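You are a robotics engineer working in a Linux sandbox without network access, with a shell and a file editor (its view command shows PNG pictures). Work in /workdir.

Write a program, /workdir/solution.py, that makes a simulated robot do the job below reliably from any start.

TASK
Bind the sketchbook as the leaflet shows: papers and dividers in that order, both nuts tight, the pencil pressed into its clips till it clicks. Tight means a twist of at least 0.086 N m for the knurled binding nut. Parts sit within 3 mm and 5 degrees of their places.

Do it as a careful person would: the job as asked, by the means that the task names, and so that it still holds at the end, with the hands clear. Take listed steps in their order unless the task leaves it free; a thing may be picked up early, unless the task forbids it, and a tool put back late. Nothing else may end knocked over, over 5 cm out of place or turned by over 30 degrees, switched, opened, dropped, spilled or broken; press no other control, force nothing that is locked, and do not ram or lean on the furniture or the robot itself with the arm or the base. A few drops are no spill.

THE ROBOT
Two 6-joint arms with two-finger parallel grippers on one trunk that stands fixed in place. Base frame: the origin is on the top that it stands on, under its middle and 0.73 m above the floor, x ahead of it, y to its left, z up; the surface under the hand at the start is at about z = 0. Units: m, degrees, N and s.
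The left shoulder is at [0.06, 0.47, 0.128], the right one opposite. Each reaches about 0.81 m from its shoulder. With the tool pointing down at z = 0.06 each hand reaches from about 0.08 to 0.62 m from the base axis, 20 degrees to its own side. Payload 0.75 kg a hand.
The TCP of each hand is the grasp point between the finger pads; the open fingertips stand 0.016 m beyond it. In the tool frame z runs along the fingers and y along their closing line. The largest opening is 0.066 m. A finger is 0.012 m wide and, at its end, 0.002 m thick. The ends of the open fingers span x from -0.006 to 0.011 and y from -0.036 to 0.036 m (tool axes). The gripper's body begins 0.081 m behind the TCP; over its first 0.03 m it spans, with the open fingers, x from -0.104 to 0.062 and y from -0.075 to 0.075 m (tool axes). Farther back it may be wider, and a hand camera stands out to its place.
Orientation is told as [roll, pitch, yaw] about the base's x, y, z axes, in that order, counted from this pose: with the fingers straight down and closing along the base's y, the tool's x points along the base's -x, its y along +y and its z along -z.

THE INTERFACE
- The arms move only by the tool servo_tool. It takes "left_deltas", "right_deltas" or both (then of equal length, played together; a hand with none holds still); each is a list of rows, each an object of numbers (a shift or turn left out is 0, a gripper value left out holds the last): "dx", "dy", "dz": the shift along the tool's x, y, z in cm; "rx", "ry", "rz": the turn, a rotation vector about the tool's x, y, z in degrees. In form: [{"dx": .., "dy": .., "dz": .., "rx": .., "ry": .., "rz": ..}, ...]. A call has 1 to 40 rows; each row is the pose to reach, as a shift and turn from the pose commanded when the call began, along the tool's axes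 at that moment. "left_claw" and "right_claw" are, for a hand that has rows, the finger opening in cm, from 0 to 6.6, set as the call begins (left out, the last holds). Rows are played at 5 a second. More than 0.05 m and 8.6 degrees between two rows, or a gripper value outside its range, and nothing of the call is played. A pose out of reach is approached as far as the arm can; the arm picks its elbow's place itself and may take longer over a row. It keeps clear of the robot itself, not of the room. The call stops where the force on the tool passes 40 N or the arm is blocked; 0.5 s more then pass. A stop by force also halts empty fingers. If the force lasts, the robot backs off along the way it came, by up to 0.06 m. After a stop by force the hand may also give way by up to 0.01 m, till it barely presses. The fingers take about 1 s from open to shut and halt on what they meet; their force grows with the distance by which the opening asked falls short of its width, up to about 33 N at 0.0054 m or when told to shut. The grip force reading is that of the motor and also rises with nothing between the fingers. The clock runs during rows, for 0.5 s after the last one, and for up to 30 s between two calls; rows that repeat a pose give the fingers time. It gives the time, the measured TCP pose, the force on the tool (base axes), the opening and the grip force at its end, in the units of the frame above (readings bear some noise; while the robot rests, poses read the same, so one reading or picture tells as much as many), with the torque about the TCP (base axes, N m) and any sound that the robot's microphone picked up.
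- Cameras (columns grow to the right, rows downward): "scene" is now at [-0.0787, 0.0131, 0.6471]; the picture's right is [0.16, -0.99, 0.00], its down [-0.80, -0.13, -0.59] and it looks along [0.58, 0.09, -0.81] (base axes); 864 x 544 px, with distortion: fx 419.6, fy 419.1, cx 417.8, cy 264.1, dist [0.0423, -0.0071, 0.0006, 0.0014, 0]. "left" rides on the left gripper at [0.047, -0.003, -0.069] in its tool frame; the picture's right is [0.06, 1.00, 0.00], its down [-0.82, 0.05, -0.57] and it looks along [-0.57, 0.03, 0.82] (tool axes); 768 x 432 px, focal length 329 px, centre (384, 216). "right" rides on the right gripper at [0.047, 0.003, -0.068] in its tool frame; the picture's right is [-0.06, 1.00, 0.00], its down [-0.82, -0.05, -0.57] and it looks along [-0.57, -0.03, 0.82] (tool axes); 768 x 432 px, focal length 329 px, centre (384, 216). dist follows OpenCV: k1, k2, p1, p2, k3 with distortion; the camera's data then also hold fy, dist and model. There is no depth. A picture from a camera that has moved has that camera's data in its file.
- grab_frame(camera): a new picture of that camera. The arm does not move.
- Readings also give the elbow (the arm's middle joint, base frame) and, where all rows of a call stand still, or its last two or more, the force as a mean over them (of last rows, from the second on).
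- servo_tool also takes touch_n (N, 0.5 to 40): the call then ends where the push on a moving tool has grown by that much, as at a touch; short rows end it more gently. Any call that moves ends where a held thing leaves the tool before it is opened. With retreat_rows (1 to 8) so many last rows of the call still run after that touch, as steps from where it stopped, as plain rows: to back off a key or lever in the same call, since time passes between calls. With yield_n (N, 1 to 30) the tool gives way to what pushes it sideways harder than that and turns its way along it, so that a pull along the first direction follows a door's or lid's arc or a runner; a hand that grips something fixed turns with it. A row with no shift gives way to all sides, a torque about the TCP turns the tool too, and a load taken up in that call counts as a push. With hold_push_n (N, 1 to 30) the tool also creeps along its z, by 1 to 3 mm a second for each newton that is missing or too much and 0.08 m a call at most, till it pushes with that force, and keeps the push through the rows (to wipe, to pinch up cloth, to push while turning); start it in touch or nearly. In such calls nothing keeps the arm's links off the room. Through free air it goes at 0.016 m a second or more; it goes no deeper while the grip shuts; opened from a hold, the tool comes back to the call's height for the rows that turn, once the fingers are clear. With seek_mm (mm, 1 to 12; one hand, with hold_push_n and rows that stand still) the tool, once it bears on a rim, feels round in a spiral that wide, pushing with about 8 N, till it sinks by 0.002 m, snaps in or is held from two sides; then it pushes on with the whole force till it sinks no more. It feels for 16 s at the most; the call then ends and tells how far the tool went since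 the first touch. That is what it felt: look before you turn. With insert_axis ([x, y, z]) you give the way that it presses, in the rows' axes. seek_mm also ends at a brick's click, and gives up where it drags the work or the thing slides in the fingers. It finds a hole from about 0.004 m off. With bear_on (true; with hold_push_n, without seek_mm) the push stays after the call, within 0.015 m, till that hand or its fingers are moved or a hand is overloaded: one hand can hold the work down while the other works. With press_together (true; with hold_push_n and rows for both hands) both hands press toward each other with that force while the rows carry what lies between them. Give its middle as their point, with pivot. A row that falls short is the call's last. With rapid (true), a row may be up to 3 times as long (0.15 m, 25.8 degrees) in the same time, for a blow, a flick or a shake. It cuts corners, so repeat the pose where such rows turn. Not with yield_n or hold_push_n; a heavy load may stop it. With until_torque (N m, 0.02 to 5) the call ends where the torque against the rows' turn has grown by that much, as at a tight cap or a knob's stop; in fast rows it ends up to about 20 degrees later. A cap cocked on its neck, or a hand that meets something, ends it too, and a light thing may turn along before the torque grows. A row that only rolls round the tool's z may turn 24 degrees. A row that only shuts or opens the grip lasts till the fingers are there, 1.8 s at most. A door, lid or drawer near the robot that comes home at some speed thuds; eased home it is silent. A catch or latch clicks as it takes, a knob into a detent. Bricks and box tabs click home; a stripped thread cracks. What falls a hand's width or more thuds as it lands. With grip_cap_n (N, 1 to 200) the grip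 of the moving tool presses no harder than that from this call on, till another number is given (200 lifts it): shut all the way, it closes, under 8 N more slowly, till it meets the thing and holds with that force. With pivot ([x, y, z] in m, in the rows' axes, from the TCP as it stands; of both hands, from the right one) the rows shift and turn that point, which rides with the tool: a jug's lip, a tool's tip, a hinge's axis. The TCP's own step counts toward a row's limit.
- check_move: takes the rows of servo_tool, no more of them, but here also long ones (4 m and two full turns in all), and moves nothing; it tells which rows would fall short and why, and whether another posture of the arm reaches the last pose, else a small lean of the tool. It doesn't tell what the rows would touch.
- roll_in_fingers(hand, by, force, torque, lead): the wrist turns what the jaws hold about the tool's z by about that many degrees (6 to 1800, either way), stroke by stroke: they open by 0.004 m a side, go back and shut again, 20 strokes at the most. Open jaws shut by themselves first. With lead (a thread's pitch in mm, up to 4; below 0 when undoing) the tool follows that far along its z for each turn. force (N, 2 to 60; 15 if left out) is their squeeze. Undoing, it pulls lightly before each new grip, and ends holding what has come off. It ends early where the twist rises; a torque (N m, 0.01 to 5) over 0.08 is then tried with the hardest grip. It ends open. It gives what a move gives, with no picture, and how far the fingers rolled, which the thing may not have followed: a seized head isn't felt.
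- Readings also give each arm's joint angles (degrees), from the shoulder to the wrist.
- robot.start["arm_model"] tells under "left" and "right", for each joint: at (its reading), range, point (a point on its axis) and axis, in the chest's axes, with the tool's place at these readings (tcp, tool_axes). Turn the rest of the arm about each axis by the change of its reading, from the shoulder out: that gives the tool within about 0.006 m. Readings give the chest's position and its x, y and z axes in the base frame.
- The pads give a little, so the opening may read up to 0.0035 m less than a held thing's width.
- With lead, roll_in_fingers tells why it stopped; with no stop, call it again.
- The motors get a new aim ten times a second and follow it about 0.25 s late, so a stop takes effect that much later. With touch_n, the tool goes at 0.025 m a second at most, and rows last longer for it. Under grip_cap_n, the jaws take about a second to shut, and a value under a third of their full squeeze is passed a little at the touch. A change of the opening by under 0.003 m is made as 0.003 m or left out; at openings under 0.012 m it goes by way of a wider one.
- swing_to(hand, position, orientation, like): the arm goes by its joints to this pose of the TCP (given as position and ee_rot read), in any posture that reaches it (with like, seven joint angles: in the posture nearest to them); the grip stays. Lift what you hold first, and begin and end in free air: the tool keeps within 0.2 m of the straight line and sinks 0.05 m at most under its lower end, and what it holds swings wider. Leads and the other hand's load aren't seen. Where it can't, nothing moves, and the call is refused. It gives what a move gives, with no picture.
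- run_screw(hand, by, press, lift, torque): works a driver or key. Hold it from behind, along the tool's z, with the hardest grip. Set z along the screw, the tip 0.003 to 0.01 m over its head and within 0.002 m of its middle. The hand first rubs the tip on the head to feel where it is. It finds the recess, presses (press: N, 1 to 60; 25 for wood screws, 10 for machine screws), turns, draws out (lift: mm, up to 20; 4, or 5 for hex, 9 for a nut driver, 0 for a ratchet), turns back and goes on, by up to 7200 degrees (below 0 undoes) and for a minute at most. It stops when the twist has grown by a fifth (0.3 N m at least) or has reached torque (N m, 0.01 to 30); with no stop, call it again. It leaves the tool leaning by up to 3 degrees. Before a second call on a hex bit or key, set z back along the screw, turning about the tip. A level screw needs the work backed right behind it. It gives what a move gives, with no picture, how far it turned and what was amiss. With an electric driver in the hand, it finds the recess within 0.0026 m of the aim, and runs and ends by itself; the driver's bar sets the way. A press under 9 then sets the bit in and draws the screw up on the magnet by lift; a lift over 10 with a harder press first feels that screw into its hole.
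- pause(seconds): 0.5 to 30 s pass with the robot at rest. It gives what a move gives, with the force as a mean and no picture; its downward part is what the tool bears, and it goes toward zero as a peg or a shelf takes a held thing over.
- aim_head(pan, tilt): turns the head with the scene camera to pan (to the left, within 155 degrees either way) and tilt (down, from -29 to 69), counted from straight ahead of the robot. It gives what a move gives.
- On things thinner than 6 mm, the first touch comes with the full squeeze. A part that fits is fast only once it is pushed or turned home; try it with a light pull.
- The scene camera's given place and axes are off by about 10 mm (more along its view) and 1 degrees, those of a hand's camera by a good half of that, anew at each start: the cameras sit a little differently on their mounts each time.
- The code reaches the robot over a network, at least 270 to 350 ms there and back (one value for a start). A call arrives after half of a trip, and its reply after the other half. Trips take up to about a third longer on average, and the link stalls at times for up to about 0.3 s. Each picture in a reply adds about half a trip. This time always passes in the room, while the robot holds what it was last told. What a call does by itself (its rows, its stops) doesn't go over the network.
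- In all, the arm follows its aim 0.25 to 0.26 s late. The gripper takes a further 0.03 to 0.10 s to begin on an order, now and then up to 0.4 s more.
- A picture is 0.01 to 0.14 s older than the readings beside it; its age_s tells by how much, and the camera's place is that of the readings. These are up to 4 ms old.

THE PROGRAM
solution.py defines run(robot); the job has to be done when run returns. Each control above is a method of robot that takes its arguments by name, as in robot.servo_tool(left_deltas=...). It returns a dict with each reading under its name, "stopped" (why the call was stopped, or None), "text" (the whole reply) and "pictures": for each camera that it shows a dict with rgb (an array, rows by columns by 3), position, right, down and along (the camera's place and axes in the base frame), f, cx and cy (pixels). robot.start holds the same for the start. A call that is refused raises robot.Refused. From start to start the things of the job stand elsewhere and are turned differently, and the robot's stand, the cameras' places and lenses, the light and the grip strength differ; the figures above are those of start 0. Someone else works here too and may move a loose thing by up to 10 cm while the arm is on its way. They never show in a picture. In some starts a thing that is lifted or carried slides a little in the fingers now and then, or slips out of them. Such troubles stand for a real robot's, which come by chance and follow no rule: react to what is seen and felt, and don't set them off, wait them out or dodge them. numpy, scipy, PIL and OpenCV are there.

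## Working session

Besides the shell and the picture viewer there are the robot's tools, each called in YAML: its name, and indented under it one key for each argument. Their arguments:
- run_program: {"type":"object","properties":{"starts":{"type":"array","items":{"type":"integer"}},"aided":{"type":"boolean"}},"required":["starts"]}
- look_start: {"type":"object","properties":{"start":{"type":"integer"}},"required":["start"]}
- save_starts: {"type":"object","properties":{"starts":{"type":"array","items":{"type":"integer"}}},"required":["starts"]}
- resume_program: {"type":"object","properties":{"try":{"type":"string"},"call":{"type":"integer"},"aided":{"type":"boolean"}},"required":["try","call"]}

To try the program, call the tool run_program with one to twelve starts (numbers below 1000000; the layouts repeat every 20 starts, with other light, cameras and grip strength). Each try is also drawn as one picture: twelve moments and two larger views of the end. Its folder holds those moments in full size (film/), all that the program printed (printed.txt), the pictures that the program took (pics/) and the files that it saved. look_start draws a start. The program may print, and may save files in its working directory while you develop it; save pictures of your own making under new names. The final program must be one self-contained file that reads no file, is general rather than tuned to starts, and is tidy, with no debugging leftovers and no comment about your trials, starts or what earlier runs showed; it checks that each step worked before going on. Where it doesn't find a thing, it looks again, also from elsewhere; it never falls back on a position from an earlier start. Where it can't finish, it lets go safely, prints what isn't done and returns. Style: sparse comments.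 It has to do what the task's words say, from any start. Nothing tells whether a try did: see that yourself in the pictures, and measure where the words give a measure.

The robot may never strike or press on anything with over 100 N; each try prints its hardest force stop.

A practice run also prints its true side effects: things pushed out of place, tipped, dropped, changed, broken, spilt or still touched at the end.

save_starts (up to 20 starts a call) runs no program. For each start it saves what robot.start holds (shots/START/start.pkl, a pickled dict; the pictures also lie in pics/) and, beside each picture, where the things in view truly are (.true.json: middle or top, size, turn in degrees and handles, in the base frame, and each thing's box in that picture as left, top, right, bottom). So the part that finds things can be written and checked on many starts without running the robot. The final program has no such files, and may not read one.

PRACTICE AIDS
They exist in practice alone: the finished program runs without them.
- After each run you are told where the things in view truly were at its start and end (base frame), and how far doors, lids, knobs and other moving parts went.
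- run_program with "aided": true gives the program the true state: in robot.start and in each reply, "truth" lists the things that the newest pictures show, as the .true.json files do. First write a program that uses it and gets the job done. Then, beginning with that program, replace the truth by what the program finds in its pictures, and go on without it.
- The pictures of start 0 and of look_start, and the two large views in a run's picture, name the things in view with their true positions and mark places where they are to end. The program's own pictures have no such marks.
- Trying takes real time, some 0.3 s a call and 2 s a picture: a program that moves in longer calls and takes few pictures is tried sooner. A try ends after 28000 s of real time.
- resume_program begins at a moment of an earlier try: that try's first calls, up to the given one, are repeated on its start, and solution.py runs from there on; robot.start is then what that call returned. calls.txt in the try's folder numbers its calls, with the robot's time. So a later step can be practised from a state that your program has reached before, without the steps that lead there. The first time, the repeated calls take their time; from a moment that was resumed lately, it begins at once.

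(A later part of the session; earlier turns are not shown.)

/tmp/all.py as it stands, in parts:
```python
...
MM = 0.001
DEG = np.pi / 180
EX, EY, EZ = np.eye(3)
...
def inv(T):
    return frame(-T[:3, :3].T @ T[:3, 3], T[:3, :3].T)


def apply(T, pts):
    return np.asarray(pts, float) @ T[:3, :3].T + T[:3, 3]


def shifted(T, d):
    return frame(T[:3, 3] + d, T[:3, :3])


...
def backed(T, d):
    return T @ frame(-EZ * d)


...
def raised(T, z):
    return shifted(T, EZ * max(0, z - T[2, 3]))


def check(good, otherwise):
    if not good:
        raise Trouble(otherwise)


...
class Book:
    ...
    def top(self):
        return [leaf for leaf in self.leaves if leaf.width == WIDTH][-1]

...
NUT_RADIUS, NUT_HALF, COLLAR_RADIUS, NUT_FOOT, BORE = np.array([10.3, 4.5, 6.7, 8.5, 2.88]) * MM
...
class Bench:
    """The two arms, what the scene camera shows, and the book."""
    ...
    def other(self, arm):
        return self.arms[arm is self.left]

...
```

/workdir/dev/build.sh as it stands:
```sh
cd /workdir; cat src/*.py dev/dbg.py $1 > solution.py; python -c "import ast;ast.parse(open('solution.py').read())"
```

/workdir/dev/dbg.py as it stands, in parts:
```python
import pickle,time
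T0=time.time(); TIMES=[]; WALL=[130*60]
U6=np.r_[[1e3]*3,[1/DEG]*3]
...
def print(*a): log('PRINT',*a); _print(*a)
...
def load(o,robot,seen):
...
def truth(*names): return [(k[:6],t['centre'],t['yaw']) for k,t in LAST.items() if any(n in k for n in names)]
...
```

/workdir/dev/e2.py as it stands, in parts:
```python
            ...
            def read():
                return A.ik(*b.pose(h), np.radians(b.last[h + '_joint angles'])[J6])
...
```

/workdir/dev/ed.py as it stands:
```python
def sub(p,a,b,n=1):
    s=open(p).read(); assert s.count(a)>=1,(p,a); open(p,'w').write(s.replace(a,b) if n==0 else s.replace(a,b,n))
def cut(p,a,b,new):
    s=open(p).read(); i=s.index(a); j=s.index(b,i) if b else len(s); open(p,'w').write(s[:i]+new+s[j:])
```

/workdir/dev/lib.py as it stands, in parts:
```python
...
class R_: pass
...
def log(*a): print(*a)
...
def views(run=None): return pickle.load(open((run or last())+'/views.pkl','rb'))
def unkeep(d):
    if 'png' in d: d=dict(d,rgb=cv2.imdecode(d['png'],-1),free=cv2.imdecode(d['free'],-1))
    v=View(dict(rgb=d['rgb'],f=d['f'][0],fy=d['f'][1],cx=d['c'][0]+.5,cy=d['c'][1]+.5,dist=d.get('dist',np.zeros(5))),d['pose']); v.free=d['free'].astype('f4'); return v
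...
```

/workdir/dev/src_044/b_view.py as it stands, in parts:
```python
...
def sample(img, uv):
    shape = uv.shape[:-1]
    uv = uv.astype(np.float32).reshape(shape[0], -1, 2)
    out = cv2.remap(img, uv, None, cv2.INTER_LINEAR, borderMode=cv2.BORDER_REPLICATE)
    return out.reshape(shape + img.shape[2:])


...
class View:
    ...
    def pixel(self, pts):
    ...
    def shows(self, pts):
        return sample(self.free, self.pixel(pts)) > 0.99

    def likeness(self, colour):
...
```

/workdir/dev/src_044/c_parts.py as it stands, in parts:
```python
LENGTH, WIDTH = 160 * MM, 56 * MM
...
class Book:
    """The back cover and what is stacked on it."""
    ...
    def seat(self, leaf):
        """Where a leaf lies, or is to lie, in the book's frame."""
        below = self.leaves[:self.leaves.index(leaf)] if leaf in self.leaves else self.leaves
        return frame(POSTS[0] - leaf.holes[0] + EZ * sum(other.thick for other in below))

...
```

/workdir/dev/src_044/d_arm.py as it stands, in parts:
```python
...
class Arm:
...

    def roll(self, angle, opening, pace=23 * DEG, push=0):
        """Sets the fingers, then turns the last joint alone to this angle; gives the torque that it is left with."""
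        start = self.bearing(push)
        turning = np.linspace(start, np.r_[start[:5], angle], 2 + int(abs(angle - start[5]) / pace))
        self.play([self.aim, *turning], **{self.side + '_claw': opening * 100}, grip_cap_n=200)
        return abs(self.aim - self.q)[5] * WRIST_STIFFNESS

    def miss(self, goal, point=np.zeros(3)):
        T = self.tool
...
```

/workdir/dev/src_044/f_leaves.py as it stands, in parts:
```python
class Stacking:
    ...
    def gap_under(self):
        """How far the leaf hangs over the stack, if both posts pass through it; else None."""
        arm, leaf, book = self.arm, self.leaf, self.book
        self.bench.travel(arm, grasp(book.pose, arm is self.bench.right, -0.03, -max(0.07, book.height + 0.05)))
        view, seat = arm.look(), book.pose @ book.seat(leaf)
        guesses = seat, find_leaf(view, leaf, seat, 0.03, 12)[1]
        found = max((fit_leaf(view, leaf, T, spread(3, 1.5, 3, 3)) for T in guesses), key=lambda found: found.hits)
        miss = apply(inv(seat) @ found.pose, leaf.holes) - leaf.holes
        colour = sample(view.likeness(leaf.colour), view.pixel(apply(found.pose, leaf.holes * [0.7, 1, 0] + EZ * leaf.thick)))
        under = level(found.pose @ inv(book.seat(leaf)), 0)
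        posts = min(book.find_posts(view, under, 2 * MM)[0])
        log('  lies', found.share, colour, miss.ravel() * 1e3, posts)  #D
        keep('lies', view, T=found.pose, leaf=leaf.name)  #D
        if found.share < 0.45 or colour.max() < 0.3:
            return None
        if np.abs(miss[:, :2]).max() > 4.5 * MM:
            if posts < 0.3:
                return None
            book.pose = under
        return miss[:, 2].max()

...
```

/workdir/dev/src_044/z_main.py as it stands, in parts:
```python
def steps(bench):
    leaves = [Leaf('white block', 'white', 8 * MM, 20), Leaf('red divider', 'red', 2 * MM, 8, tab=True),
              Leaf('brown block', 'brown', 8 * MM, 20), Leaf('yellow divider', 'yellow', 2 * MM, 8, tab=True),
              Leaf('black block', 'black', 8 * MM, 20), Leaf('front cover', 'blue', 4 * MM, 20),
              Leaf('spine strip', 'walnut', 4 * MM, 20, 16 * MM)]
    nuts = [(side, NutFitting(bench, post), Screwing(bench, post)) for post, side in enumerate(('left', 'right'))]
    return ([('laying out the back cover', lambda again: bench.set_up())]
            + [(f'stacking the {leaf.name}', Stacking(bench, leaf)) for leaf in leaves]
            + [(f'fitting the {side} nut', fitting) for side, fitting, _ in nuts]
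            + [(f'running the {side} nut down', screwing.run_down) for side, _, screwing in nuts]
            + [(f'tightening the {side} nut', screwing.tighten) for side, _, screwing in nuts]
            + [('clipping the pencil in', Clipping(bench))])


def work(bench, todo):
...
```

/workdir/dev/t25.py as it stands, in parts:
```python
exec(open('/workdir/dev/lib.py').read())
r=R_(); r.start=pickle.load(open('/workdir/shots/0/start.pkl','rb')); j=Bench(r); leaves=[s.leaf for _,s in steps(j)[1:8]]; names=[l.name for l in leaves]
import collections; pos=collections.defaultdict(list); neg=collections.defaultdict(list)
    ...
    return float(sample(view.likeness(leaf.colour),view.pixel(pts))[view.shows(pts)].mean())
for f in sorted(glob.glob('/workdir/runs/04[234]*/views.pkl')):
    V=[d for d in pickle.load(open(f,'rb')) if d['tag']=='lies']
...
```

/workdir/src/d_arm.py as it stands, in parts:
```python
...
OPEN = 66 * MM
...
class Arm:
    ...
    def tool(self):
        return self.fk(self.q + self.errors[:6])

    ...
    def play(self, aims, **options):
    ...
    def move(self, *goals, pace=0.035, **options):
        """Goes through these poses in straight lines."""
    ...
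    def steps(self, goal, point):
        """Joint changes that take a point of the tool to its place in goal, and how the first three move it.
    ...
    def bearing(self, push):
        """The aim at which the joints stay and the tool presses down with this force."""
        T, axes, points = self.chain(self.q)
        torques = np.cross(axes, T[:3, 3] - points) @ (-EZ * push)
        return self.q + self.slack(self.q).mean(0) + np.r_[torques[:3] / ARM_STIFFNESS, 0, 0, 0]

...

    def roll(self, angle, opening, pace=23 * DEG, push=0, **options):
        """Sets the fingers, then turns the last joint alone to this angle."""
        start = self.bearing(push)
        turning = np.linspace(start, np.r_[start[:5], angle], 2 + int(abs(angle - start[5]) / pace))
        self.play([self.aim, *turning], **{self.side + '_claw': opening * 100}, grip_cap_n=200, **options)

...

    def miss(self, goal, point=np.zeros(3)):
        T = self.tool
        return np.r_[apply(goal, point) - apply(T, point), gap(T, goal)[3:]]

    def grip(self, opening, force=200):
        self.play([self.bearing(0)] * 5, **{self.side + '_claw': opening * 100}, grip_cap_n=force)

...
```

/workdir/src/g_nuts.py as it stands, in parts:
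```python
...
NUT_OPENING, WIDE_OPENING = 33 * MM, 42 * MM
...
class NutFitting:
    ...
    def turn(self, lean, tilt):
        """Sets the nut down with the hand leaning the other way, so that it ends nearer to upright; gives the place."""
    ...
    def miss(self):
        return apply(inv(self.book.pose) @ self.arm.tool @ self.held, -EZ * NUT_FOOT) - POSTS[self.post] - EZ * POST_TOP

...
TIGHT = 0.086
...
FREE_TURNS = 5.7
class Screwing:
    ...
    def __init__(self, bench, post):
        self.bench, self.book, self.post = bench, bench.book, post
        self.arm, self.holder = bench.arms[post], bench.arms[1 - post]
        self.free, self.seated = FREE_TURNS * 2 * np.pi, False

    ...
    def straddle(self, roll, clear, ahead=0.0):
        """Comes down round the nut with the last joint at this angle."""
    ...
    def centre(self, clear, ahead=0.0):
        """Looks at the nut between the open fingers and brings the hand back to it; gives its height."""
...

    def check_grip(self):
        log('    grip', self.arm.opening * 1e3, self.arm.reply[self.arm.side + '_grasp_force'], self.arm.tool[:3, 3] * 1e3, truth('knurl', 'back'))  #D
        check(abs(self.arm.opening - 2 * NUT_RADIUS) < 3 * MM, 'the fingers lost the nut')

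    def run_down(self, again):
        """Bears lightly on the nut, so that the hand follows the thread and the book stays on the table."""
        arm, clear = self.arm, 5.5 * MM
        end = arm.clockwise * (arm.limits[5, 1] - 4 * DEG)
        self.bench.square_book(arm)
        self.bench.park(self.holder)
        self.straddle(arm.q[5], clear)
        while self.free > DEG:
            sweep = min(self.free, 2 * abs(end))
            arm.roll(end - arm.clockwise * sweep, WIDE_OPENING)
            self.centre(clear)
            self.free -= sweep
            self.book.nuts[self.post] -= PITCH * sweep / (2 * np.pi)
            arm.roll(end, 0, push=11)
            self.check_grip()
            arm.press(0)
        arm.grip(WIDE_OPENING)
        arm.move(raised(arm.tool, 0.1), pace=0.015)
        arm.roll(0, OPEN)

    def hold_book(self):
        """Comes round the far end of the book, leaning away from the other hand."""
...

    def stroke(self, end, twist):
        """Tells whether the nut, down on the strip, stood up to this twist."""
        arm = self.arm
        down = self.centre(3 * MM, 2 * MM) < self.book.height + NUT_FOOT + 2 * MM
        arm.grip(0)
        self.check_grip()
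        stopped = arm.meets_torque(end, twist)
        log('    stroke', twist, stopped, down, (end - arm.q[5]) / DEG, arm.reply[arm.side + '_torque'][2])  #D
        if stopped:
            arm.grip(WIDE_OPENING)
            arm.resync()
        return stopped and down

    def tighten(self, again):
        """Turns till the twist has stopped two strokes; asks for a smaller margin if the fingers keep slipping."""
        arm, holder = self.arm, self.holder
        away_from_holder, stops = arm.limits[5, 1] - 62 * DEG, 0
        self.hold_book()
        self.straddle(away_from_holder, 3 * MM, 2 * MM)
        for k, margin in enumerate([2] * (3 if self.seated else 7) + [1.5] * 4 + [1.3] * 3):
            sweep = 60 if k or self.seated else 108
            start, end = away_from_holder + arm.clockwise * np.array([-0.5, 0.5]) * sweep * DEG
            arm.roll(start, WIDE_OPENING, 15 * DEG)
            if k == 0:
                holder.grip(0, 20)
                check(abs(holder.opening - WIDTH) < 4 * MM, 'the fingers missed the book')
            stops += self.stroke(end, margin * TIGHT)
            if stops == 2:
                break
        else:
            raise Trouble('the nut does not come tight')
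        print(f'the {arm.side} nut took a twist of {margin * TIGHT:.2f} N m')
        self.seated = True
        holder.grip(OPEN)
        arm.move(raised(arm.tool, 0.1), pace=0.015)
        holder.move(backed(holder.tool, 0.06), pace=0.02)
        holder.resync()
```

resume_program:
  try: "044_start59"
  call: 519
  aided: true

```text
start 59: the program did not end by itself; ended at 1476 s after 149 calls; force stops 0; side effects: book black is still touched; book brown is still touched; book yellow is still touched; book nut1 is still touched; picture: runs/047_start59/film.png
truly, at the start (base frame, m): back cover middle [0.259, -0.005, 0.025], turned -45.0 degrees; white paper block middle [0.303, 0.284, 0.03], turned -87.0 degrees; red divider card middle [0.284, -0.288, 0.027], turned -86.0 degrees; brown paper block middle [0.39, 0.289, 0.03], turned -87.0 degrees; yellow divider card middle [0.197, -0.294, 0.027], turned -86.0 degrees; black paper block middle [0.216, 0.279, 0.03], turned -87.0 degrees; front cover middle [0.371, -0.283, 0.033], turned -86.0 degrees; walnut spine strip middle [0.276, -0.164, 0.028], turned 4.0 degrees; knurled binding nut middle [0.105, 0.128, 0.007], turned -121.0 degrees; knurled binding nut middle [0.44, 0.133, 0.009], turned -151.0 degrees; orange pocket pencil middle [0.371, 0.163, 0.029], turned 3.0 degrees; leaflet middle [0.569, -0.01, 0.133], turned -90.0 degrees; paper parts board middle [0.311, 0.254, 0.016], turned -87.0 degrees; cover parts board middle [0.288, -0.259, 0.016], turned -86.0 degrees
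truly, at the end (base frame, m): back cover middle [0.222, 0.04, 0.026], turned -93.0 degrees; white paper block middle [0.222, 0.04, 0.008], turned -92.0 degrees; red divider card middle [0.222, 0.036, 0.013], turned -93.0 degrees; brown paper block middle [0.222, 0.041, 0.018], turned -93.0 degrees; yellow divider card middle [0.222, 0.036, 0.023], turned -93.0 degrees; black paper block middle [0.222, 0.041, 0.028], turned -93.0 degrees; front cover middle [0.222, 0.04, 0.039], turned -92.0 degrees; walnut spine strip middle [0.242, 0.039, 0.038], turned 88.0 degrees; knurled binding nut middle [0.244, 0.094, 0.047], turned 103.0 degrees; knurled binding nut middle [0.239, -0.016, 0.046], turned -166.0 degrees; orange pocket pencil middle [0.368, 0.17, 0.029], turned 4.0 degrees; paper parts board middle [0.307, 0.26, 0.016], turned -86.0 degrees; cover parts board middle [0.288, -0.259, 0.016], turned -86.0 degrees; leaflet middle [0.571, -0.012, 0.133], turned -91.0 degrees
the right nut took a twist of 0.13 N m
Traceback (most recent call last):
  File "solution.py", line 1990, in run
    resumed(job)
    ~~~~~~~^^^^^
  File "solution.py", line 2011, in resumed
    probe(1,(0.09,0.12,0.15))
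    ~~~~~^^^^^^^^^^^^^^^^^^^^
  File "solution.py", line 2003, in probe
    arm.roll(mid-cw*30*DEG,WIDE_OPENING,15*DEG)
    ~~~~~~~~^^^^^^^^^^^^^^^^^^^^^^^^^^^^^^^^^^^
  File "solution.py", line 884, in roll
    self.play([self.aim, *turning], **{self.side + '_claw': opening * 100}, grip_cap_n=200, **options)
    ~~~~~~~~~^^^^^^^^^^^^^^^^^^^^^^^^^^^^^^^^^^^^^^^^^^^^^^^^^^^^^^^^^^^^^^^^^^^^^^^^^^^^^^^^^^^^^^^^^
  File "solution.py", line 1941, in play
    try: return _play(self,aims,**k)
                ~~~~~^^^^^^^^^^^^^^^
  File "solution.py", line 789, in play
    self.send([base @ self.fk(aim) for aim in path[i:i + 40]], **options)
    ~~~~~~~~~^^^^^^^^^^^^^^^^^^^^^^^^^^^^^^^^^^^^^^^^^^^^^^^^^^^^^^^^^^^^
  File "solution.py", line 779, in send
    self.take(self.robot.servo_tool(**{self.side + '_deltas': rows}, **options))
              ~~~~~~~~~~~~~~~~~~~~~^^^^^^^^^^^^^^^^^^^^^^^^^^^^^^^^^^^^^^^^^^^^
  File "solution.py", line 1951, in call
    if time.time()-T0>WALL[0]: raise KeyboardInterrupt('wall')
                               ^^^^^^^^^^^^^^^^^^^^^^^^^^^^^^^
KeyboardInterrupt: wall
```

```bash
cd /workdir; sh dev/build.sh; grep -v "nut on" runs/047_start59/log.txt | cut -c1-260 | head -80
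```

```text
1152  0.2m #1 book 0.70 0.83 [-1.51 6.28 -0.28 -0.02 -0.28 1.36] [-0.06 -0.02 0.20 1.85 -2.62 1.46]
1166  0.4m #1   holder [-0.06 -0.08 0.68 -0.06 0.03 -0.27]
1190  1.1m #3     off [1.21 2.12 -0.44]
1194  2.1m #3     grip 19.60 27.90 [240.6 -24.8 59.8] [('back c', [0.22, 0.038, 0.025], -95.0), ('knurle', [0.244, 0.092, 0.047], 171.0), ('knurle', [0.235, -0.018, 0.047], 101.0)]
1199  3.5m #3     stroke 0.17 False True 0.71 0.16
1202  4.4m #4     off [2.00 1.91 1.37]
1206  5.5m #4     grip 19.60 28.30 [243.0 -24.8 59.2] [('back c', [0.222, 0.04, 0.025], -94.0), ('knurle', [0.245, 0.093, 0.047], 172.0), ('knurle', [0.237, -0.017, 0.047], -7.0)]
1210  6.7m #4     stroke 0.17 False True 1.06 0.19
1212  7.4m #5     off [1.20 1.78 0.56]
1216  8.1m #5     grip 19.50 27.80 [242.6 -24.9 59.5] [('back c', [0.221, 0.039, 0.025], -94.0), ('knurle', [0.245, 0.093, 0.047], 172.0), ('knurle', [0.237, -0.017, 0.046], -66.0)]
1220  9.0m #5     stroke 0.17 False True 0.88 0.21
1222  9.7m #6     off [1.26 0.72 -0.44]
1224 10.4m #6     grip 19.60 27.50 [241.8 -24.9 60.1] [('back c', [0.222, 0.039, 0.026], -94.0), ('knurle', [0.245, 0.092, 0.047], 172.0), ('knurle', [0.237, -0.017, 0.046], -118.0)]
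1228 11.3m #6     stroke 0.17 False True 0.94 0.24
1230 12.1m #7     off [1.16 0.39 -0.43]
1232 12.6m #7     grip 19.50 28.00 [241.2 -25.0 60.1] [('back c', [0.221, 0.039, 0.026], -94.0), ('knurle', [0.245, 0.092, 0.048], 172.0), ('knurle', [0.237, -0.018, 0.046], -158.0)]
1236 13.6m #7     stroke 0.17 False True 1.21 0.26
1239 14.4m #8     off [2.38 -0.98 -0.52]
1243 15.3m #8     grip 19.60 28.40 [242.6 -25.5 57.7] [('back c', [0.221, 0.039, 0.026], -94.0), ('knurle', [0.245, 0.092, 0.048], 172.0), ('knurle', [0.237, -0.018, 0.046], -162.0)]
1246 16.4m #8     stroke 0.17 False True 0.95 0.20
1249 17.2m #9     off [1.14 1.13 1.37]
1253 18.1m #9     grip 19.60 27.50 [244.2 -25.8 59.6] [('back c', [0.222, 0.039, 0.026], -94.0), ('knurle', [0.246, 0.092, 0.048], 172.0), ('knurle', [0.237, -0.017, 0.046], -164.0)]
1255 18.8m #9 STOP stopped in row 6 (right hand): the torque grew by the amount asked; the commanded pose is now the measured one
1255 18.8m #9     stroke 0.17 True True 43.45 -0.10
1260 20.3m #10     off [-2.32 0.50 -1.32]
1264 21.2m #10     grip 19.60 28.10 [243.2 -25.4 60.4] [('back c', [0.222, 0.039, 0.026], -94.0), ('knurle', [0.246, 0.092, 0.048], 172.0), ('knurle', [0.238, -0.017, 0.047], -165.0)]
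1267 22.3m #10     stroke 0.13 False True 1.11 0.25
1270 23.3m #11     off [1.40 -0.52 -0.71]
1274 24.6m #11     grip 19.60 28.10 [244.4 -25.1 59.9] [('back c', [0.223, 0.04, 0.026], -94.0), ('knurle', [0.246, 0.093, 0.048], 172.0), ('knurle', [0.238, -0.017, 0.046], -166.0)]
1276 25.4m #11 STOP stopped in row 7 (right hand): the torque grew by the amount asked; the commanded pose is now the measured one
1276 25.4m #11     stroke 0.13 True True 41.57 -0.10
1279 26.2m #11 PRINT the right nut took a twist of 0.13 N m
1306 26.6m #12 book 0.75 0.85 [4.05 -1.36 0.66 -0.01 -1.12 -0.32] [0.06 -0.16 0.06 -0.76 1.00 1.36]
1320 26.7m #12   holder [0.83 0.15 0.32 0.05 0.25 -0.37]
1347 27.5m #14     off [-1.64 0.93 -0.26]
1352 28.6m #14     grip 19.50 28.10 [250.8 90.8 59.2] [('back c', [0.222, 0.041, 0.025], -94.0), ('knurle', [0.246, 0.095, 0.046], 172.0), ('knurle', [0.238, -0.015, 0.047], -166.0)]
1356 29.9m #14     stroke 0.06 False True -1.43 0.28
1359 30.6m #15     off [-1.40 2.23 0.06]
1363 31.3m #15     grip 19.60 27.30 [250.2 92.6 59.6] [('back c', [0.221, 0.042, 0.026], -94.0), ('knurle', [0.245, 0.095, 0.046], 118.0), ('knurle', [0.237, -0.014, 0.047], -166.0)]
1365 31.7m #15 STOP stopped in row 5 (left hand): the torque grew by the amount asked; the commanded pose is now the measured one
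1365 31.7m #15     stroke 0.09 True True -49.55 -0.23
1369 32.7m #16     off [-1.64 -0.01 -2.25]
1373 33.4m #16     grip 19.60 28.40 [249.3 93.0 58.9] [('back c', [0.221, 0.041, 0.026], -94.0), ('knurle', [0.244, 0.095, 0.046], 119.0), ('knurle', [0.237, -0.014, 0.047], -166.0)]
1375 33.7m #16 STOP stopped in row 5 (left hand): the torque grew by the amount asked; the commanded pose is now the measured one
1375 33.7m #16     stroke 0.12 True True -48.24 -0.17
1380 34.7m #17     off [-1.66 -1.05 -2.12]
1384 35.4m #17     grip 19.60 27.40 [248.9 92.6 59.7] [('back c', [0.22, 0.041, 0.025], -94.0), ('knurle', [0.244, 0.095, 0.046], 119.0), ('knurle', [0.236, -0.015, 0.047], -166.0)]
1387 36.0m #17     stroke 0.15 False True -0.95 0.15
1390 36.6m #18     off [-4.85 -0.30 -0.67]
1394 37.1m #18     grip 19.80 28.30 [245.4 91.9 60.2] [('back c', [0.218, 0.042, 0.025], -93.0), ('knurle', [0.24, 0.096, 0.046], 107.0), ('knurle', [0.234, -0.014, 0.047], -165.0)]
1399 37.9m #18     stroke 0.17 False True -1.27 0.22
1401 38.2m #18 [('back c', [0.218, 0.042, 0.025], -93.0), ('knurle', [0.241, 0.096, 0.046], 103.0), ('knurle', [0.235, -0.014, 0.047], -165.0)]
1428 38.5m #19 book 0.71 0.84 [-2.00 3.05 -0.66 -0.02 -0.37 2.61] [-0.06 -0.02 0.20 1.85 -2.62 1.46]
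1442 38.6m #19   holder [1.37 0.82 1.00 -0.02 -0.02 0.33]
1470 39.1m #21     off [0.90 -0.14 0.62]
1472 39.5m #21     grip 19.60 28.10 [243.7 -23.5 59.4] [('back c', [0.222, 0.04, 0.025], -92.0), ('knurle', [0.243, 0.094, 0.047], 104.0), ('knurle', [0.239, -0.016, 0.046], -164.0)]
1475 40.1m #21     stroke 0.09 False True 0.91 0.20
Traceback (most recent call last):
  File "solution.py", line 1990, in run
    resumed(job)
    ~~~~~~~^^^^^
  File "solution.py", line 2011, in resumed
    probe(1,(0.09,0.12,0.15))
    ~~~~~^^^^^^^^^^^^^^^^^^^^
  File "solution.py", line 2003, in probe
    arm.roll(mid-cw*30*DEG,WIDE_OPENING,15*DEG)
    ~~~~~~~~^^^^^^^^^^^^^^^^^^^^^^^^^^^^^^^^^^^
  File "solution.py", line 884, in roll
    self.play([self.aim, *turning], **{self.side + '_claw': opening * 100}, grip_cap_n=200, **options)
    ~~~~~~~~~^^^^^^^^^^^^^^^^^^^^^^^^^^^^^^^^^^^^^^^^^^^^^^^^^^^^^^^^^^^^^^^^^^^^^^^^^^^^^^^^^^^^^^^^^
  File "solution.py", line 1941, in play
    try: return _play(self,aims,**k)
                ~~~~~^^^^^^^^^^^^^^^
  File "solution.py", line 789, in play
    self.send([base @ self.fk(aim) for aim in path[i:i + 40]], **options)
    ~~~~~~~~~^^^^^^^^^^^^^^^^^^^^^^^^^^^^^^^^^^^^^^^^^^^^^^^^^^^^^^^^^^^^
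  File "solution.py", line 779, in send
    self.take(self.robot.servo_tool(**{self.side + '_deltas': rows}, **options))
              ~~~~~~~~~~~~~~~~~~~~~^^^^^^^^^^^^^^^^^^^^^^^^^^^^^^^^^^^^^^^^^^^^
  File "solution.py", line 1951, in call
```

```bash
cd /workdir; cat > /tmp/e.py <<'EOF'
exec(open('dev/ed.py').read())
cut('src/d_arm.py','    def roll(self, angle','    def miss(self, goal','''    def roll(self, angle, opening, pace=23 * DEG, push=0):
        """Sets the fingers, then turns the last joint alone to this angle; gives the torque that it is left with."""
        start = self.bearing(push)
        turning = np.linspace(start, np.r_[start[:5], angle], 2 + int(abs(angle - start[5]) / pace))
        self.play([self.aim, *turning], **{self.side + '_claw': opening * 100}, grip_cap_n=200)
        return abs(self.tool[:3, 2] @ self.reply[self.side + '_torque'])

''')
g='src/g_nuts.py'
sub(g,"self.free, self.seated = FREE_TURNS * 2 * np.pi, False","self.free, self.sweep = FREE_TURNS * 2 * np.pi, 120 * DEG")
cut(g,'    def check_grip(self','    def run_down','''    def turn(self, angle, pace, push=0):
        arm = self.arm
        twist = arm.roll(angle, 0, pace, push)
        log('    spun', twist, (arm.aim - arm.q)[5] * 10, arm.opening * 1e3, arm.reply[arm.side + '_grasp_force'], arm.tool[:3, 3] * 1e3, truth('knurl', 'back'))  #D
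        check(abs(arm.opening - 2 * NUT_RADIUS) < 3 * MM, 'the fingers lost the nut')
        return twist

''')
sub(g,"            arm.roll(end, 0, push=11)\n            self.check_grip()\n","            self.turn(end, 23 * DEG, 11)\n")
s=open(g).read(); i=s.index('    def stroke(self, end, twist)')
open(g,'w').write(s[:i]+'''    def tighten(self, again):
        """Turns on till three strokes have taken the twist that counts as tight, beyond what the wrist takes idly."""
        arm, holder, clear, ahead = self.arm, self.holder, 2.5 * MM, 2 * MM
        away_from_holder, seated, idle, twists = arm.limits[5, 1] - 62 * DEG, self.book.height + NUT_FOOT, [], []
        self.hold_book()
        self.straddle(away_from_holder, clear, ahead)
        while len(twists) < 3:
            check(len(idle) < 12, 'the nut does not come tight')
            start, end = away_from_holder + arm.clockwise * np.array([-0.5, 0.5]) * min(self.sweep, 108 * DEG)
            idle.append(arm.roll(start, WIDE_OPENING, 15 * DEG))
            if len(idle) == 1:
                holder.grip(0, 20)
                check(abs(holder.opening - WIDTH) < 4 * MM, 'the fingers missed the book')
            down = self.centre(clear, ahead) < seated + 2 * MM
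            # Late in a stroke the fingers push the nut sideways, which adds to the reading.
            twist = self.turn(start + arm.clockwise * 19 * DEG, 10 * DEG) - np.mean(idle)
            self.turn(end, 10 * DEG)
            self.sweep = 58 * DEG
            log('    net', twist, idle[-1], down)  #D
            if twist > TIGHT and down:
                twists.append(twist)
        print(f'the {arm.side} nut took a twist of {max(twists):.2f} N m')
        arm.grip(WIDE_OPENING)
        holder.grip(OPEN)
        arm.move(raised(arm.tool, 0.1), pace=0.015)
        holder.move(backed(holder.tool, 0.06), pace=0.02)
''')
sub(g,"FREE_TURNS * 2 * np.pi, 120 * DEG","FREE_TURNS * 2 * np.pi, 108 * DEG")
sub(g,"min(self.sweep, 108 * DEG)","self.sweep")
sub('src/z_main.py',"""            + [(f'tightening the {side} nut', screwing.tighten) for side, _, screwing in nuts]
""","""            + [(f'tightening the {side} nut', screwing.tighten) for side, _, screwing in nuts]
            # Each nut squeezes the stack and so slackens the other.
            + [(f'retightening the {side} nut', screwing.tighten) for side, _, screwing in nuts]
""")
EOF
python /tmp/e.py; sh dev/build.sh
cat > dev/t26.py <<'EOF'
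exec(open('/workdir/dev/lib.py').read())
r=R_(); r.start=pickle.load(open('/workdir/shots/0/start.pkl','rb')); j=Bench(r); leaves=[s.leaf for _,s in steps(j)[1:8]]; names=[l.name for l in leaves]
import collections; pos=collections.defaultdict(list); neg=collections.defaultdict(list)
def cover(view,leaf,pose,colour):
    pts=apply(pose,np.mgrid[-1:1:21j,-1:1:7j,1:1:1j].reshape(3,-1).T*[0.46*LENGTH,0.4*leaf.width,leaf.thick])
    return round(float(sample(view.likeness(colour),view.pixel(pts))[view.shows(pts)].mean()),2)
for f in sorted(glob.glob('/workdir/runs/04[234]*/views.pkl')):
    V=[d for d in pickle.load(open(f,'rb')) if d['tag']=='lies']
    last={d['leaf']:d for d in V}
    for n,d in last.items():
        k=names.index(n); v=unkeep(d); below=leaves[k-1].colour if k else 'blue'
        a,b_=cover(v,leaves[k],d['T'],leaves[k].colour),cover(v,leaves[k],d['T'],below)
        pos[n].append((round(a-b_,2),a,b_,f.split('/')[-2][-2:]))
        if k<6:
            b=Book(); b.leaves+=leaves[:k+1]; T=d['T']@inv(b.seat(leaves[k]))@shifted(b.seat(leaves[k+1]),-EZ*leaves[k+1].thick)
            a,b_=cover(v,leaves[k+1],T,leaves[k+1].colour),cover(v,leaves[k+1],T,leaves[k].colour)
            neg[names[k+1]].append((round(a-b_,2),a,b_))
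for n in names: print(n,len(pos[n]),sorted(pos[n])[:4],'neg',sorted(neg[n])[-3:])
EOF
python dev/t26.py; grep -n "HUES" -A6 src/b_view.py | head -50; cat src/c_parts.py | sed -n 1,140p
```

```text
white block 36 [(0.93, 0.93, 0.0, '47'), (0.94, 0.94, 0.0, '69'), (0.94, 0.95, 0.01, '52'), (0.95, 0.95, 0.0, '32')] neg []
red divider 36 [(0.94, 0.94, 0.0, '40'), (0.96, 0.96, 0.0, '20'), (0.97, 0.97, 0.0, '21'), (0.97, 0.97, 0.0, '22')] neg [(-0.95, 0.0, 0.95), (-0.94, 0.0, 0.94), (-0.93, 0.0, 0.93)]
brown block 36 [(0.89, 0.89, 0.0, '40'), (0.95, 0.95, 0.0, '26'), (0.95, 0.95, 0.0, '44'), (0.96, 0.96, 0.0, '25')] neg [(-0.97, 0.0, 0.97), (-0.96, 0.0, 0.96), (-0.94, 0.0, 0.94)]
yellow divider 36 [(-0.18, 0.65, 0.83, '53'), (0.77, 0.77, 0.0, '23'), (0.78, 0.78, 0.0, '32'), (0.82, 0.82, 0.0, '24')] neg [(-0.47, 0.49, 0.96), (-0.44, 0.51, 0.95), (-0.37, 0.52, 0.89)]
black block 36 [(-0.91, 0.01, 0.92, '24'), (0.65, 0.67, 0.02, '49'), (0.65, 0.67, 0.02, '79'), (0.66, 0.68, 0.02, '29')] neg [(-0.78, 0.0, 0.78), (-0.77, 0.0, 0.77), (-0.65, 0.0, 0.65)]
front cover 35 [(0.77, 0.77, 0.0, '58'), (0.77, 0.78, 0.01, '53'), (0.78, 0.78, 0.0, '26'), (0.78, 0.78, 0.0, '32')] neg [(-0.67, 0.0, 0.67), (-0.67, 0.0, 0.67), (-0.01, 0.0, 0.01)]
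spine strip 35 [(0.71, 0.71, 0.0, '44'), (0.75, 0.75, 0.0, '40'), (0.76, 0.76, 0.0, '52'), (0.76, 0.76, 0.0, '53')] neg [(-0.9, 0.0, 0.9), (-0.9, 0.0, 0.9), (-0.9, 0.0, 0.9)]
4:HUES = {'blue': (-0.28, 0.35), 'brown': (0.26, -0.46), 'orange': (0.46, -0.70), 'red': (0.93, -0.10),
5-        'yellow': (0.17, -1.10), 'walnut': (0.36, -0.28), 'brass': (0.14, -0.85), 'table': (-0.19, -0.11)}
6-GAMMA = 2.2
7-
8-
9-def sample(img, uv):
10-    shape = uv.shape[:-1]
--
72:            if colour in HUES:
73:                size = np.hypot(*HUES[colour])
74:                ca, cb = np.array(HUES[colour]) / size
75-                along, across = (a * ca + b * cb) / size, np.abs(a * cb - b * ca)
76-                glare = step(cv2.blur(self.rgb.max(2), (3, 3)) - 244, 4)
77-                like = step(along * (1 + glare) - 0.55, 0.12) * step(1.8 - along, 0.2) * step(0.06 + 0.11 * size - across, 0.035)
78-            else:
79-                like = step(0.11 - np.hypot(a, b - 0.01), 0.03)
80-                if colour == 'white':


LENGTH, WIDTH = 160 * MM, 56 * MM
POSTS = np.array([[-55, 19.5, 0], [55, 19.5, 0]]) * MM
POST_TOP, POST_RADIUS, HOLE_RADIUS = 50 * MM, 2.55 * MM, 3 * MM
RISER = 26 * MM


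def rectangle(length, width):
    return np.array([[-1, -1], [1, -1], [1, 1], [-1, 1]]) * [length / 2, width / 2]


def box(length, width, low, high):
    return np.array([[*corner, z] for corner in rectangle(length, width) for z in (low, high)])


class Leaf:
    """A flat part. Its frame is in the middle of its underside, x toward the tabs, y toward the spine."""

    def __init__(self, name, colour, thick, squeeze, width=WIDTH, tab=False):
        self.name, self.colour, self.thick, self.squeeze, self.width, self.tab = name, colour, thick, squeeze, width, tab
        self.holes = POSTS * [1, width == WIDTH, 0]
        self.pose = None

    def outline(self, eye, rims=False):
        rows = prism(rectangle(LENGTH, self.width), 0, self.thick, eye, rims)
        return rows[rows[:, 0] < LENGTH / 2 - 0.1 * MM] if self.tab else rows

    def shape(self, eye):
        return np.vstack([self.outline(eye, True)] + [ring(h + EZ * self.thick, HOLE_RADIUS, 12) for h in self.holes])

    def corners(self):
        return box(LENGTH + 16 * MM * self.tab, self.width, 0, self.thick)


def post_outline(post, base, eye):
    profile = [(POST_RADIUS, base + MM), (POST_RADIUS, POST_TOP - 1.5 * MM), (1.5 * MM, POST_TOP)]
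    rows = lathe(post, profile, eye, 1.2 * MM)
    return rows[rows[:, 2] > base + 1.01 * MM]


def fit_leaf(view, leaf, guess, room, shape=None):
    rough = fit(view, leaf.outline, guess, room, (20, 12, 6), leaf.colour)
    return fit(view, shape or leaf.shape, rough.pose, room, (6, 3.5, 2.5, 2.5), prior=guess)


def find_leaf(view, leaf, near, half, turn):
    """The best match for a leaf that lies level at the height of near, within half and turn of it."""
    yaws = yaw_of(near) + np.arange(-turn, turn + 1, 3) * DEG
    score, top = find_bar(view, leaf.colour, (LENGTH, leaf.width), near[:3, 3] + EZ * leaf.thick, (half, half), yaws)
    return score, shifted(top, -EZ * leaf.thick)


def locate_leaf(view, leaf, near, floors):
    """The score and the fit of a leaf that lies near this pose, level on one of these floors or leaning on something.

    Sheen can hide the colour of a leaf's end, so its place along its length is taken from its edges and holes.
    """
    def settle(rough, room):
        return fit(view, leaf.shape, slide(view, leaf.shape, rough.pose, 0.1)[1], room, (4, 2.5, 2.5))
    score, on_floors, leaning = 0, [], [settle(fit(view, leaf.shape, near, spread(5, 1, 1, 2), (9, 5, 3)), spread(3, 3, 3, 2))]
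    for z in floors:
        match, guess = find_leaf(view, leaf, level(near, z), 0.045, 9)
        score = max(score, match)
        on_floors.append(settle(fit_leaf(view, leaf, guess, spread(10, 0.5, 0.3, 4)), spread(3, 1, 0.6, 2)))
        leaning.append(settle(fit_leaf(view, leaf, guess, spread(10, 8, 5, 4)), spread(3, 10, 8, 2)))
    k, other = np.argmax([found.share for found in on_floors]), max(leaning, key=lambda found: found.share)
    if abs(on_floors[k].pose[2, 3] - floors[k]) < 2 * MM:
        on_floors[k].pose = level(on_floors[k].pose, floors[k])
    return score, on_floors[k] if on_floors[k].share > 0.85 * other.share else other


class Book:
    """The back cover and what is stacked on it."""

    def __init__(self):
        self.leaves = [Leaf('back cover', 'blue', 4 * MM, 20)]
        self.nuts = {}
        self.pose = None

    @property
    def height(self):
        return sum(leaf.thick for leaf in self.leaves)

    @property
    def bare(self):
        return [k for k in (0, 1) if k not in self.nuts]

    def seat(self, leaf):
        """Where a leaf lies, or is to lie, in the book's frame."""
        below = self.leaves[:self.leaves.index(leaf)] if leaf in self.leaves else self.leaves
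        return frame(POSTS[0] - leaf.holes[0] + EZ * sum(other.thick for other in below))

    @property
    def top(self):
        return [leaf for leaf in self.leaves if leaf.width == WIDTH][-1]

    def face(self):
        """The part of the top leaf that the strip leaves in sight, and its place in the book's frame."""
        top, covered = self.top, self.leaves[-1].width % WIDTH
        return Leaf(top.name, top.colour, top.thick, 0, WIDTH - covered, top.tab), shifted(self.seat(top), -EY * covered / 2)

    def covers(self, pts, margin=0.0):
        return np.all(np.abs(apply(inv(self.pose), pts)[..., :2]) < [LENGTH / 2 + margin, WIDTH / 2 + margin], -1)

    def posts(self, eye):
        return np.vstack([np.zeros((0, 9))] + [post_outline(POSTS[k], max(self.height, 20 * MM), eye) for k in self.bare])

    def shape(self, eye):
        seats = [(leaf, self.seat(leaf)[:3, 3]) for leaf in self.leaves[self.leaves.index(self.top):]]
        parts = [(leaf.outline(eye - at, True), at) for leaf, at in seats] + [(NUT_FACE, POSTS[k] + EZ * z) for k, z in self.nuts.items()]
        return np.vstack([rows + np.r_[at, np.zeros(6)] for rows, at in parts] + [self.posts(eye)])

    def fit(self, view, guess, room):
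        face, seat = self.face()
        rough = fit(view, face.outline, guess @ seat, room, (20, 12, 6), face.colour)
        return fit(view, self.shape, rough.pose @ inv(seat), room, (9, 6, 3.5, 2.5, 2.5), prior=guess)

    def find_posts(self, view, near, half=14 * MM):
        """Matches the outlines of the posts against the brass in the picture: their scores from 0 to 1 and the pose."""
        steps = np.arange(-half, half + 1e-6, 0.5 * MM)
        shifts = np.stack(np.broadcast_arrays(steps[:, None], steps[None], 0.0), -1).reshape(-1, 1, 3)
        scores = []
        for k, post in enumerate(POSTS):
            rows = post_outline(post, max(self.height, 37 * MM), apply(inv(near), view.eye))
            inner, outer = (view.pixel(apply(near, rows[:, :3] + d * rows[:, 6:] + shifts)) for d in (-0.9 * MM, 1.2 * MM))
            shown = sample(view.free, inner) * sample(view.free, outer)
            brass = view.likeness('brass')
            match = (shown * sample(brass, inner) * (1 - sample(brass, outer))).sum(1) * (k in self.bare)
            scores.append((match / np.maximum(shown.sum(1), 0.6 * len(rows))).reshape(len(steps), -1))
        row = np.argmax(cv2.blur(scores[0], (1, 2)).max(1) + cv2.blur(scores[1], (1, 2)).max(1))
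        best, ys = [score[row].max() for score in scores], [steps[np.argmax(score[row])] for score in scores]
        if min(best) < 0.2:
            ys = [ys[np.argmax(best)]] * 2
        yaw = (ys[1] - ys[0]) / (POSTS[1, 0] - POSTS[0, 0])
        return best, near @ flat([steps[row] + yaw * POSTS[0, 1], np.mean(ys), 0], yaw)

    def fit_posts(self, view, guess, room):
        rough = fit(view, self.posts, guess, room, (5, 3), 'brass')
        return fit(view, self.shape, rough.pose, room, (3, 2.5, 2), prior=guess)
```

```bash
cd /workdir; cat > /tmp/e.py <<'EOF'
exec(open('dev/ed.py').read())
f='src/f_leaves.py'
sub(f,"""        colour = sample(view.likeness(leaf.colour), view.pixel(apply(found.pose, leaf.holes * [0.7, 1, 0] + EZ * leaf.thick)))
""","""        face = apply(found.pose, np.mgrid[-1:1:21j, -1:1:7j, 1:2].T.reshape(-1, 3) * [0.46 * LENGTH, 0.4 * leaf.width, leaf.thick])
        colour = sample(view.likeness(leaf.colour) - view.likeness(book.top.colour), view.pixel(face)) @ view.shows(face)
""")
sub(f,"if found.share < 0.45 or colour.max() < 0.3:","if found.share < 0.45 or colour <= 0.3 * view.shows(face).sum():")
sub(f,"log('  lies', found.share, colour,","log('  lies', found.share, colour / max(1, view.shows(face).sum()),")
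sub('dev/dbg.py','WALL=[130*60]','WALL=[170*60]')
EOF
python /tmp/e.py; sh dev/build.sh; grep -n "def shows" -A8 src/b_view.py; sed -n 1,25p src/b_view.py; python - <<'EOF'
exec(open('/workdir/dev/lib.py').read())
r=R_(); r.start=pickle.load(open('/workdir/shots/0/start.pkl','rb')); j=Bench(r); leaves=[s.leaf for _,s in steps(j)[1:8]]; names=[l.name for l in leaves]
for d in [d for d in pickle.load(open('/workdir/runs/044_start53/views.pkl','rb')) if d['tag']=='lies']:
    k=names.index(d['leaf']); leaf=leaves[k]; view=unkeep(d); below=leaves[k-1].colour if k else 'blue'
    face = apply(d['T'], np.mgrid[-1:1:21j, -1:1:7j, 1:2].T.reshape(-1, 3) * [0.46 * LENGTH, 0.4 * leaf.width, leaf.thick])
    colour = sample(view.likeness(leaf.colour) - view.likeness(below), view.pixel(face)) @ view.shows(face)
    print(d['leaf'],colour/view.shows(face).sum(),view.shows(face).sum())
print([n for n,_ in steps(j)])
EOF
rm -rf dev/src_048; cp -r src dev/src_048
```

```text
66:    def shows(self, pts):
67-        return sample(self.free, self.pixel(pts)) > 0.99
68-
69-    def likeness(self, colour):
70-        if colour not in self.maps:
71-            a, b, light = self.tone.transpose(2, 0, 1)
72-            if colour in HUES:
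73-                size = np.hypot(*HUES[colour])
74-                ca, cb = np.array(HUES[colour]) / size

# Colours are log(R/G), log(B/G) and log brightness, with the table top as the reference.
TABLE = np.array([-0.19, -0.11, 0.0])
HUES = {'blue': (-0.28, 0.35), 'brown': (0.26, -0.46), 'orange': (0.46, -0.70), 'red': (0.93, -0.10),
        'yellow': (0.17, -1.10), 'walnut': (0.36, -0.28), 'brass': (0.14, -0.85), 'table': (-0.19, -0.11)}
GAMMA = 2.2


def sample(img, uv):
    shape = uv.shape[:-1]
    uv = uv.astype(np.float32).reshape(shape[0], -1, 2)
    out = cv2.remap(img, uv, None, cv2.INTER_LINEAR, borderMode=cv2.BORDER_REPLICATE)
    return out.reshape(shape + img.shape[2:])


def step(x, width):
    return 0.5 + 0.5 * np.tanh(x / width)


def given_pose(pic):
    return frame(pic['position'], Rotation.from_matrix(np.c_[pic['right'], pic['down'], pic['along']]).as_matrix())


class View:
    """A picture with the camera's pose and a mask of the pixels that nothing of the robot hides."""
white block 0.9649701799665179 133
red divider 0.9706744602748326 140
brown block 0.9646177363574953 133
yellow divider -0.17716955457414899 140
black block 0.75358357823881 133
front cover 0.7736112322126116 140
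spine strip 0.7607513972691127 140
['laying out the back cover', 'stacking the white block', 'stacking the red divider', 'stacking the brown block', 'stacking the yellow divider', 'stacking the black block', 'stacking the front cover', 'stacking the spine strip', 'fitting the left nut', 'fitting the right nut', 'running the left nut down', 'running the right nut down', 'tightening the left nut', 'tightening the right nut', 'retightening the left nut', 'retightening the right nut', 'clipping the pencil in']
```

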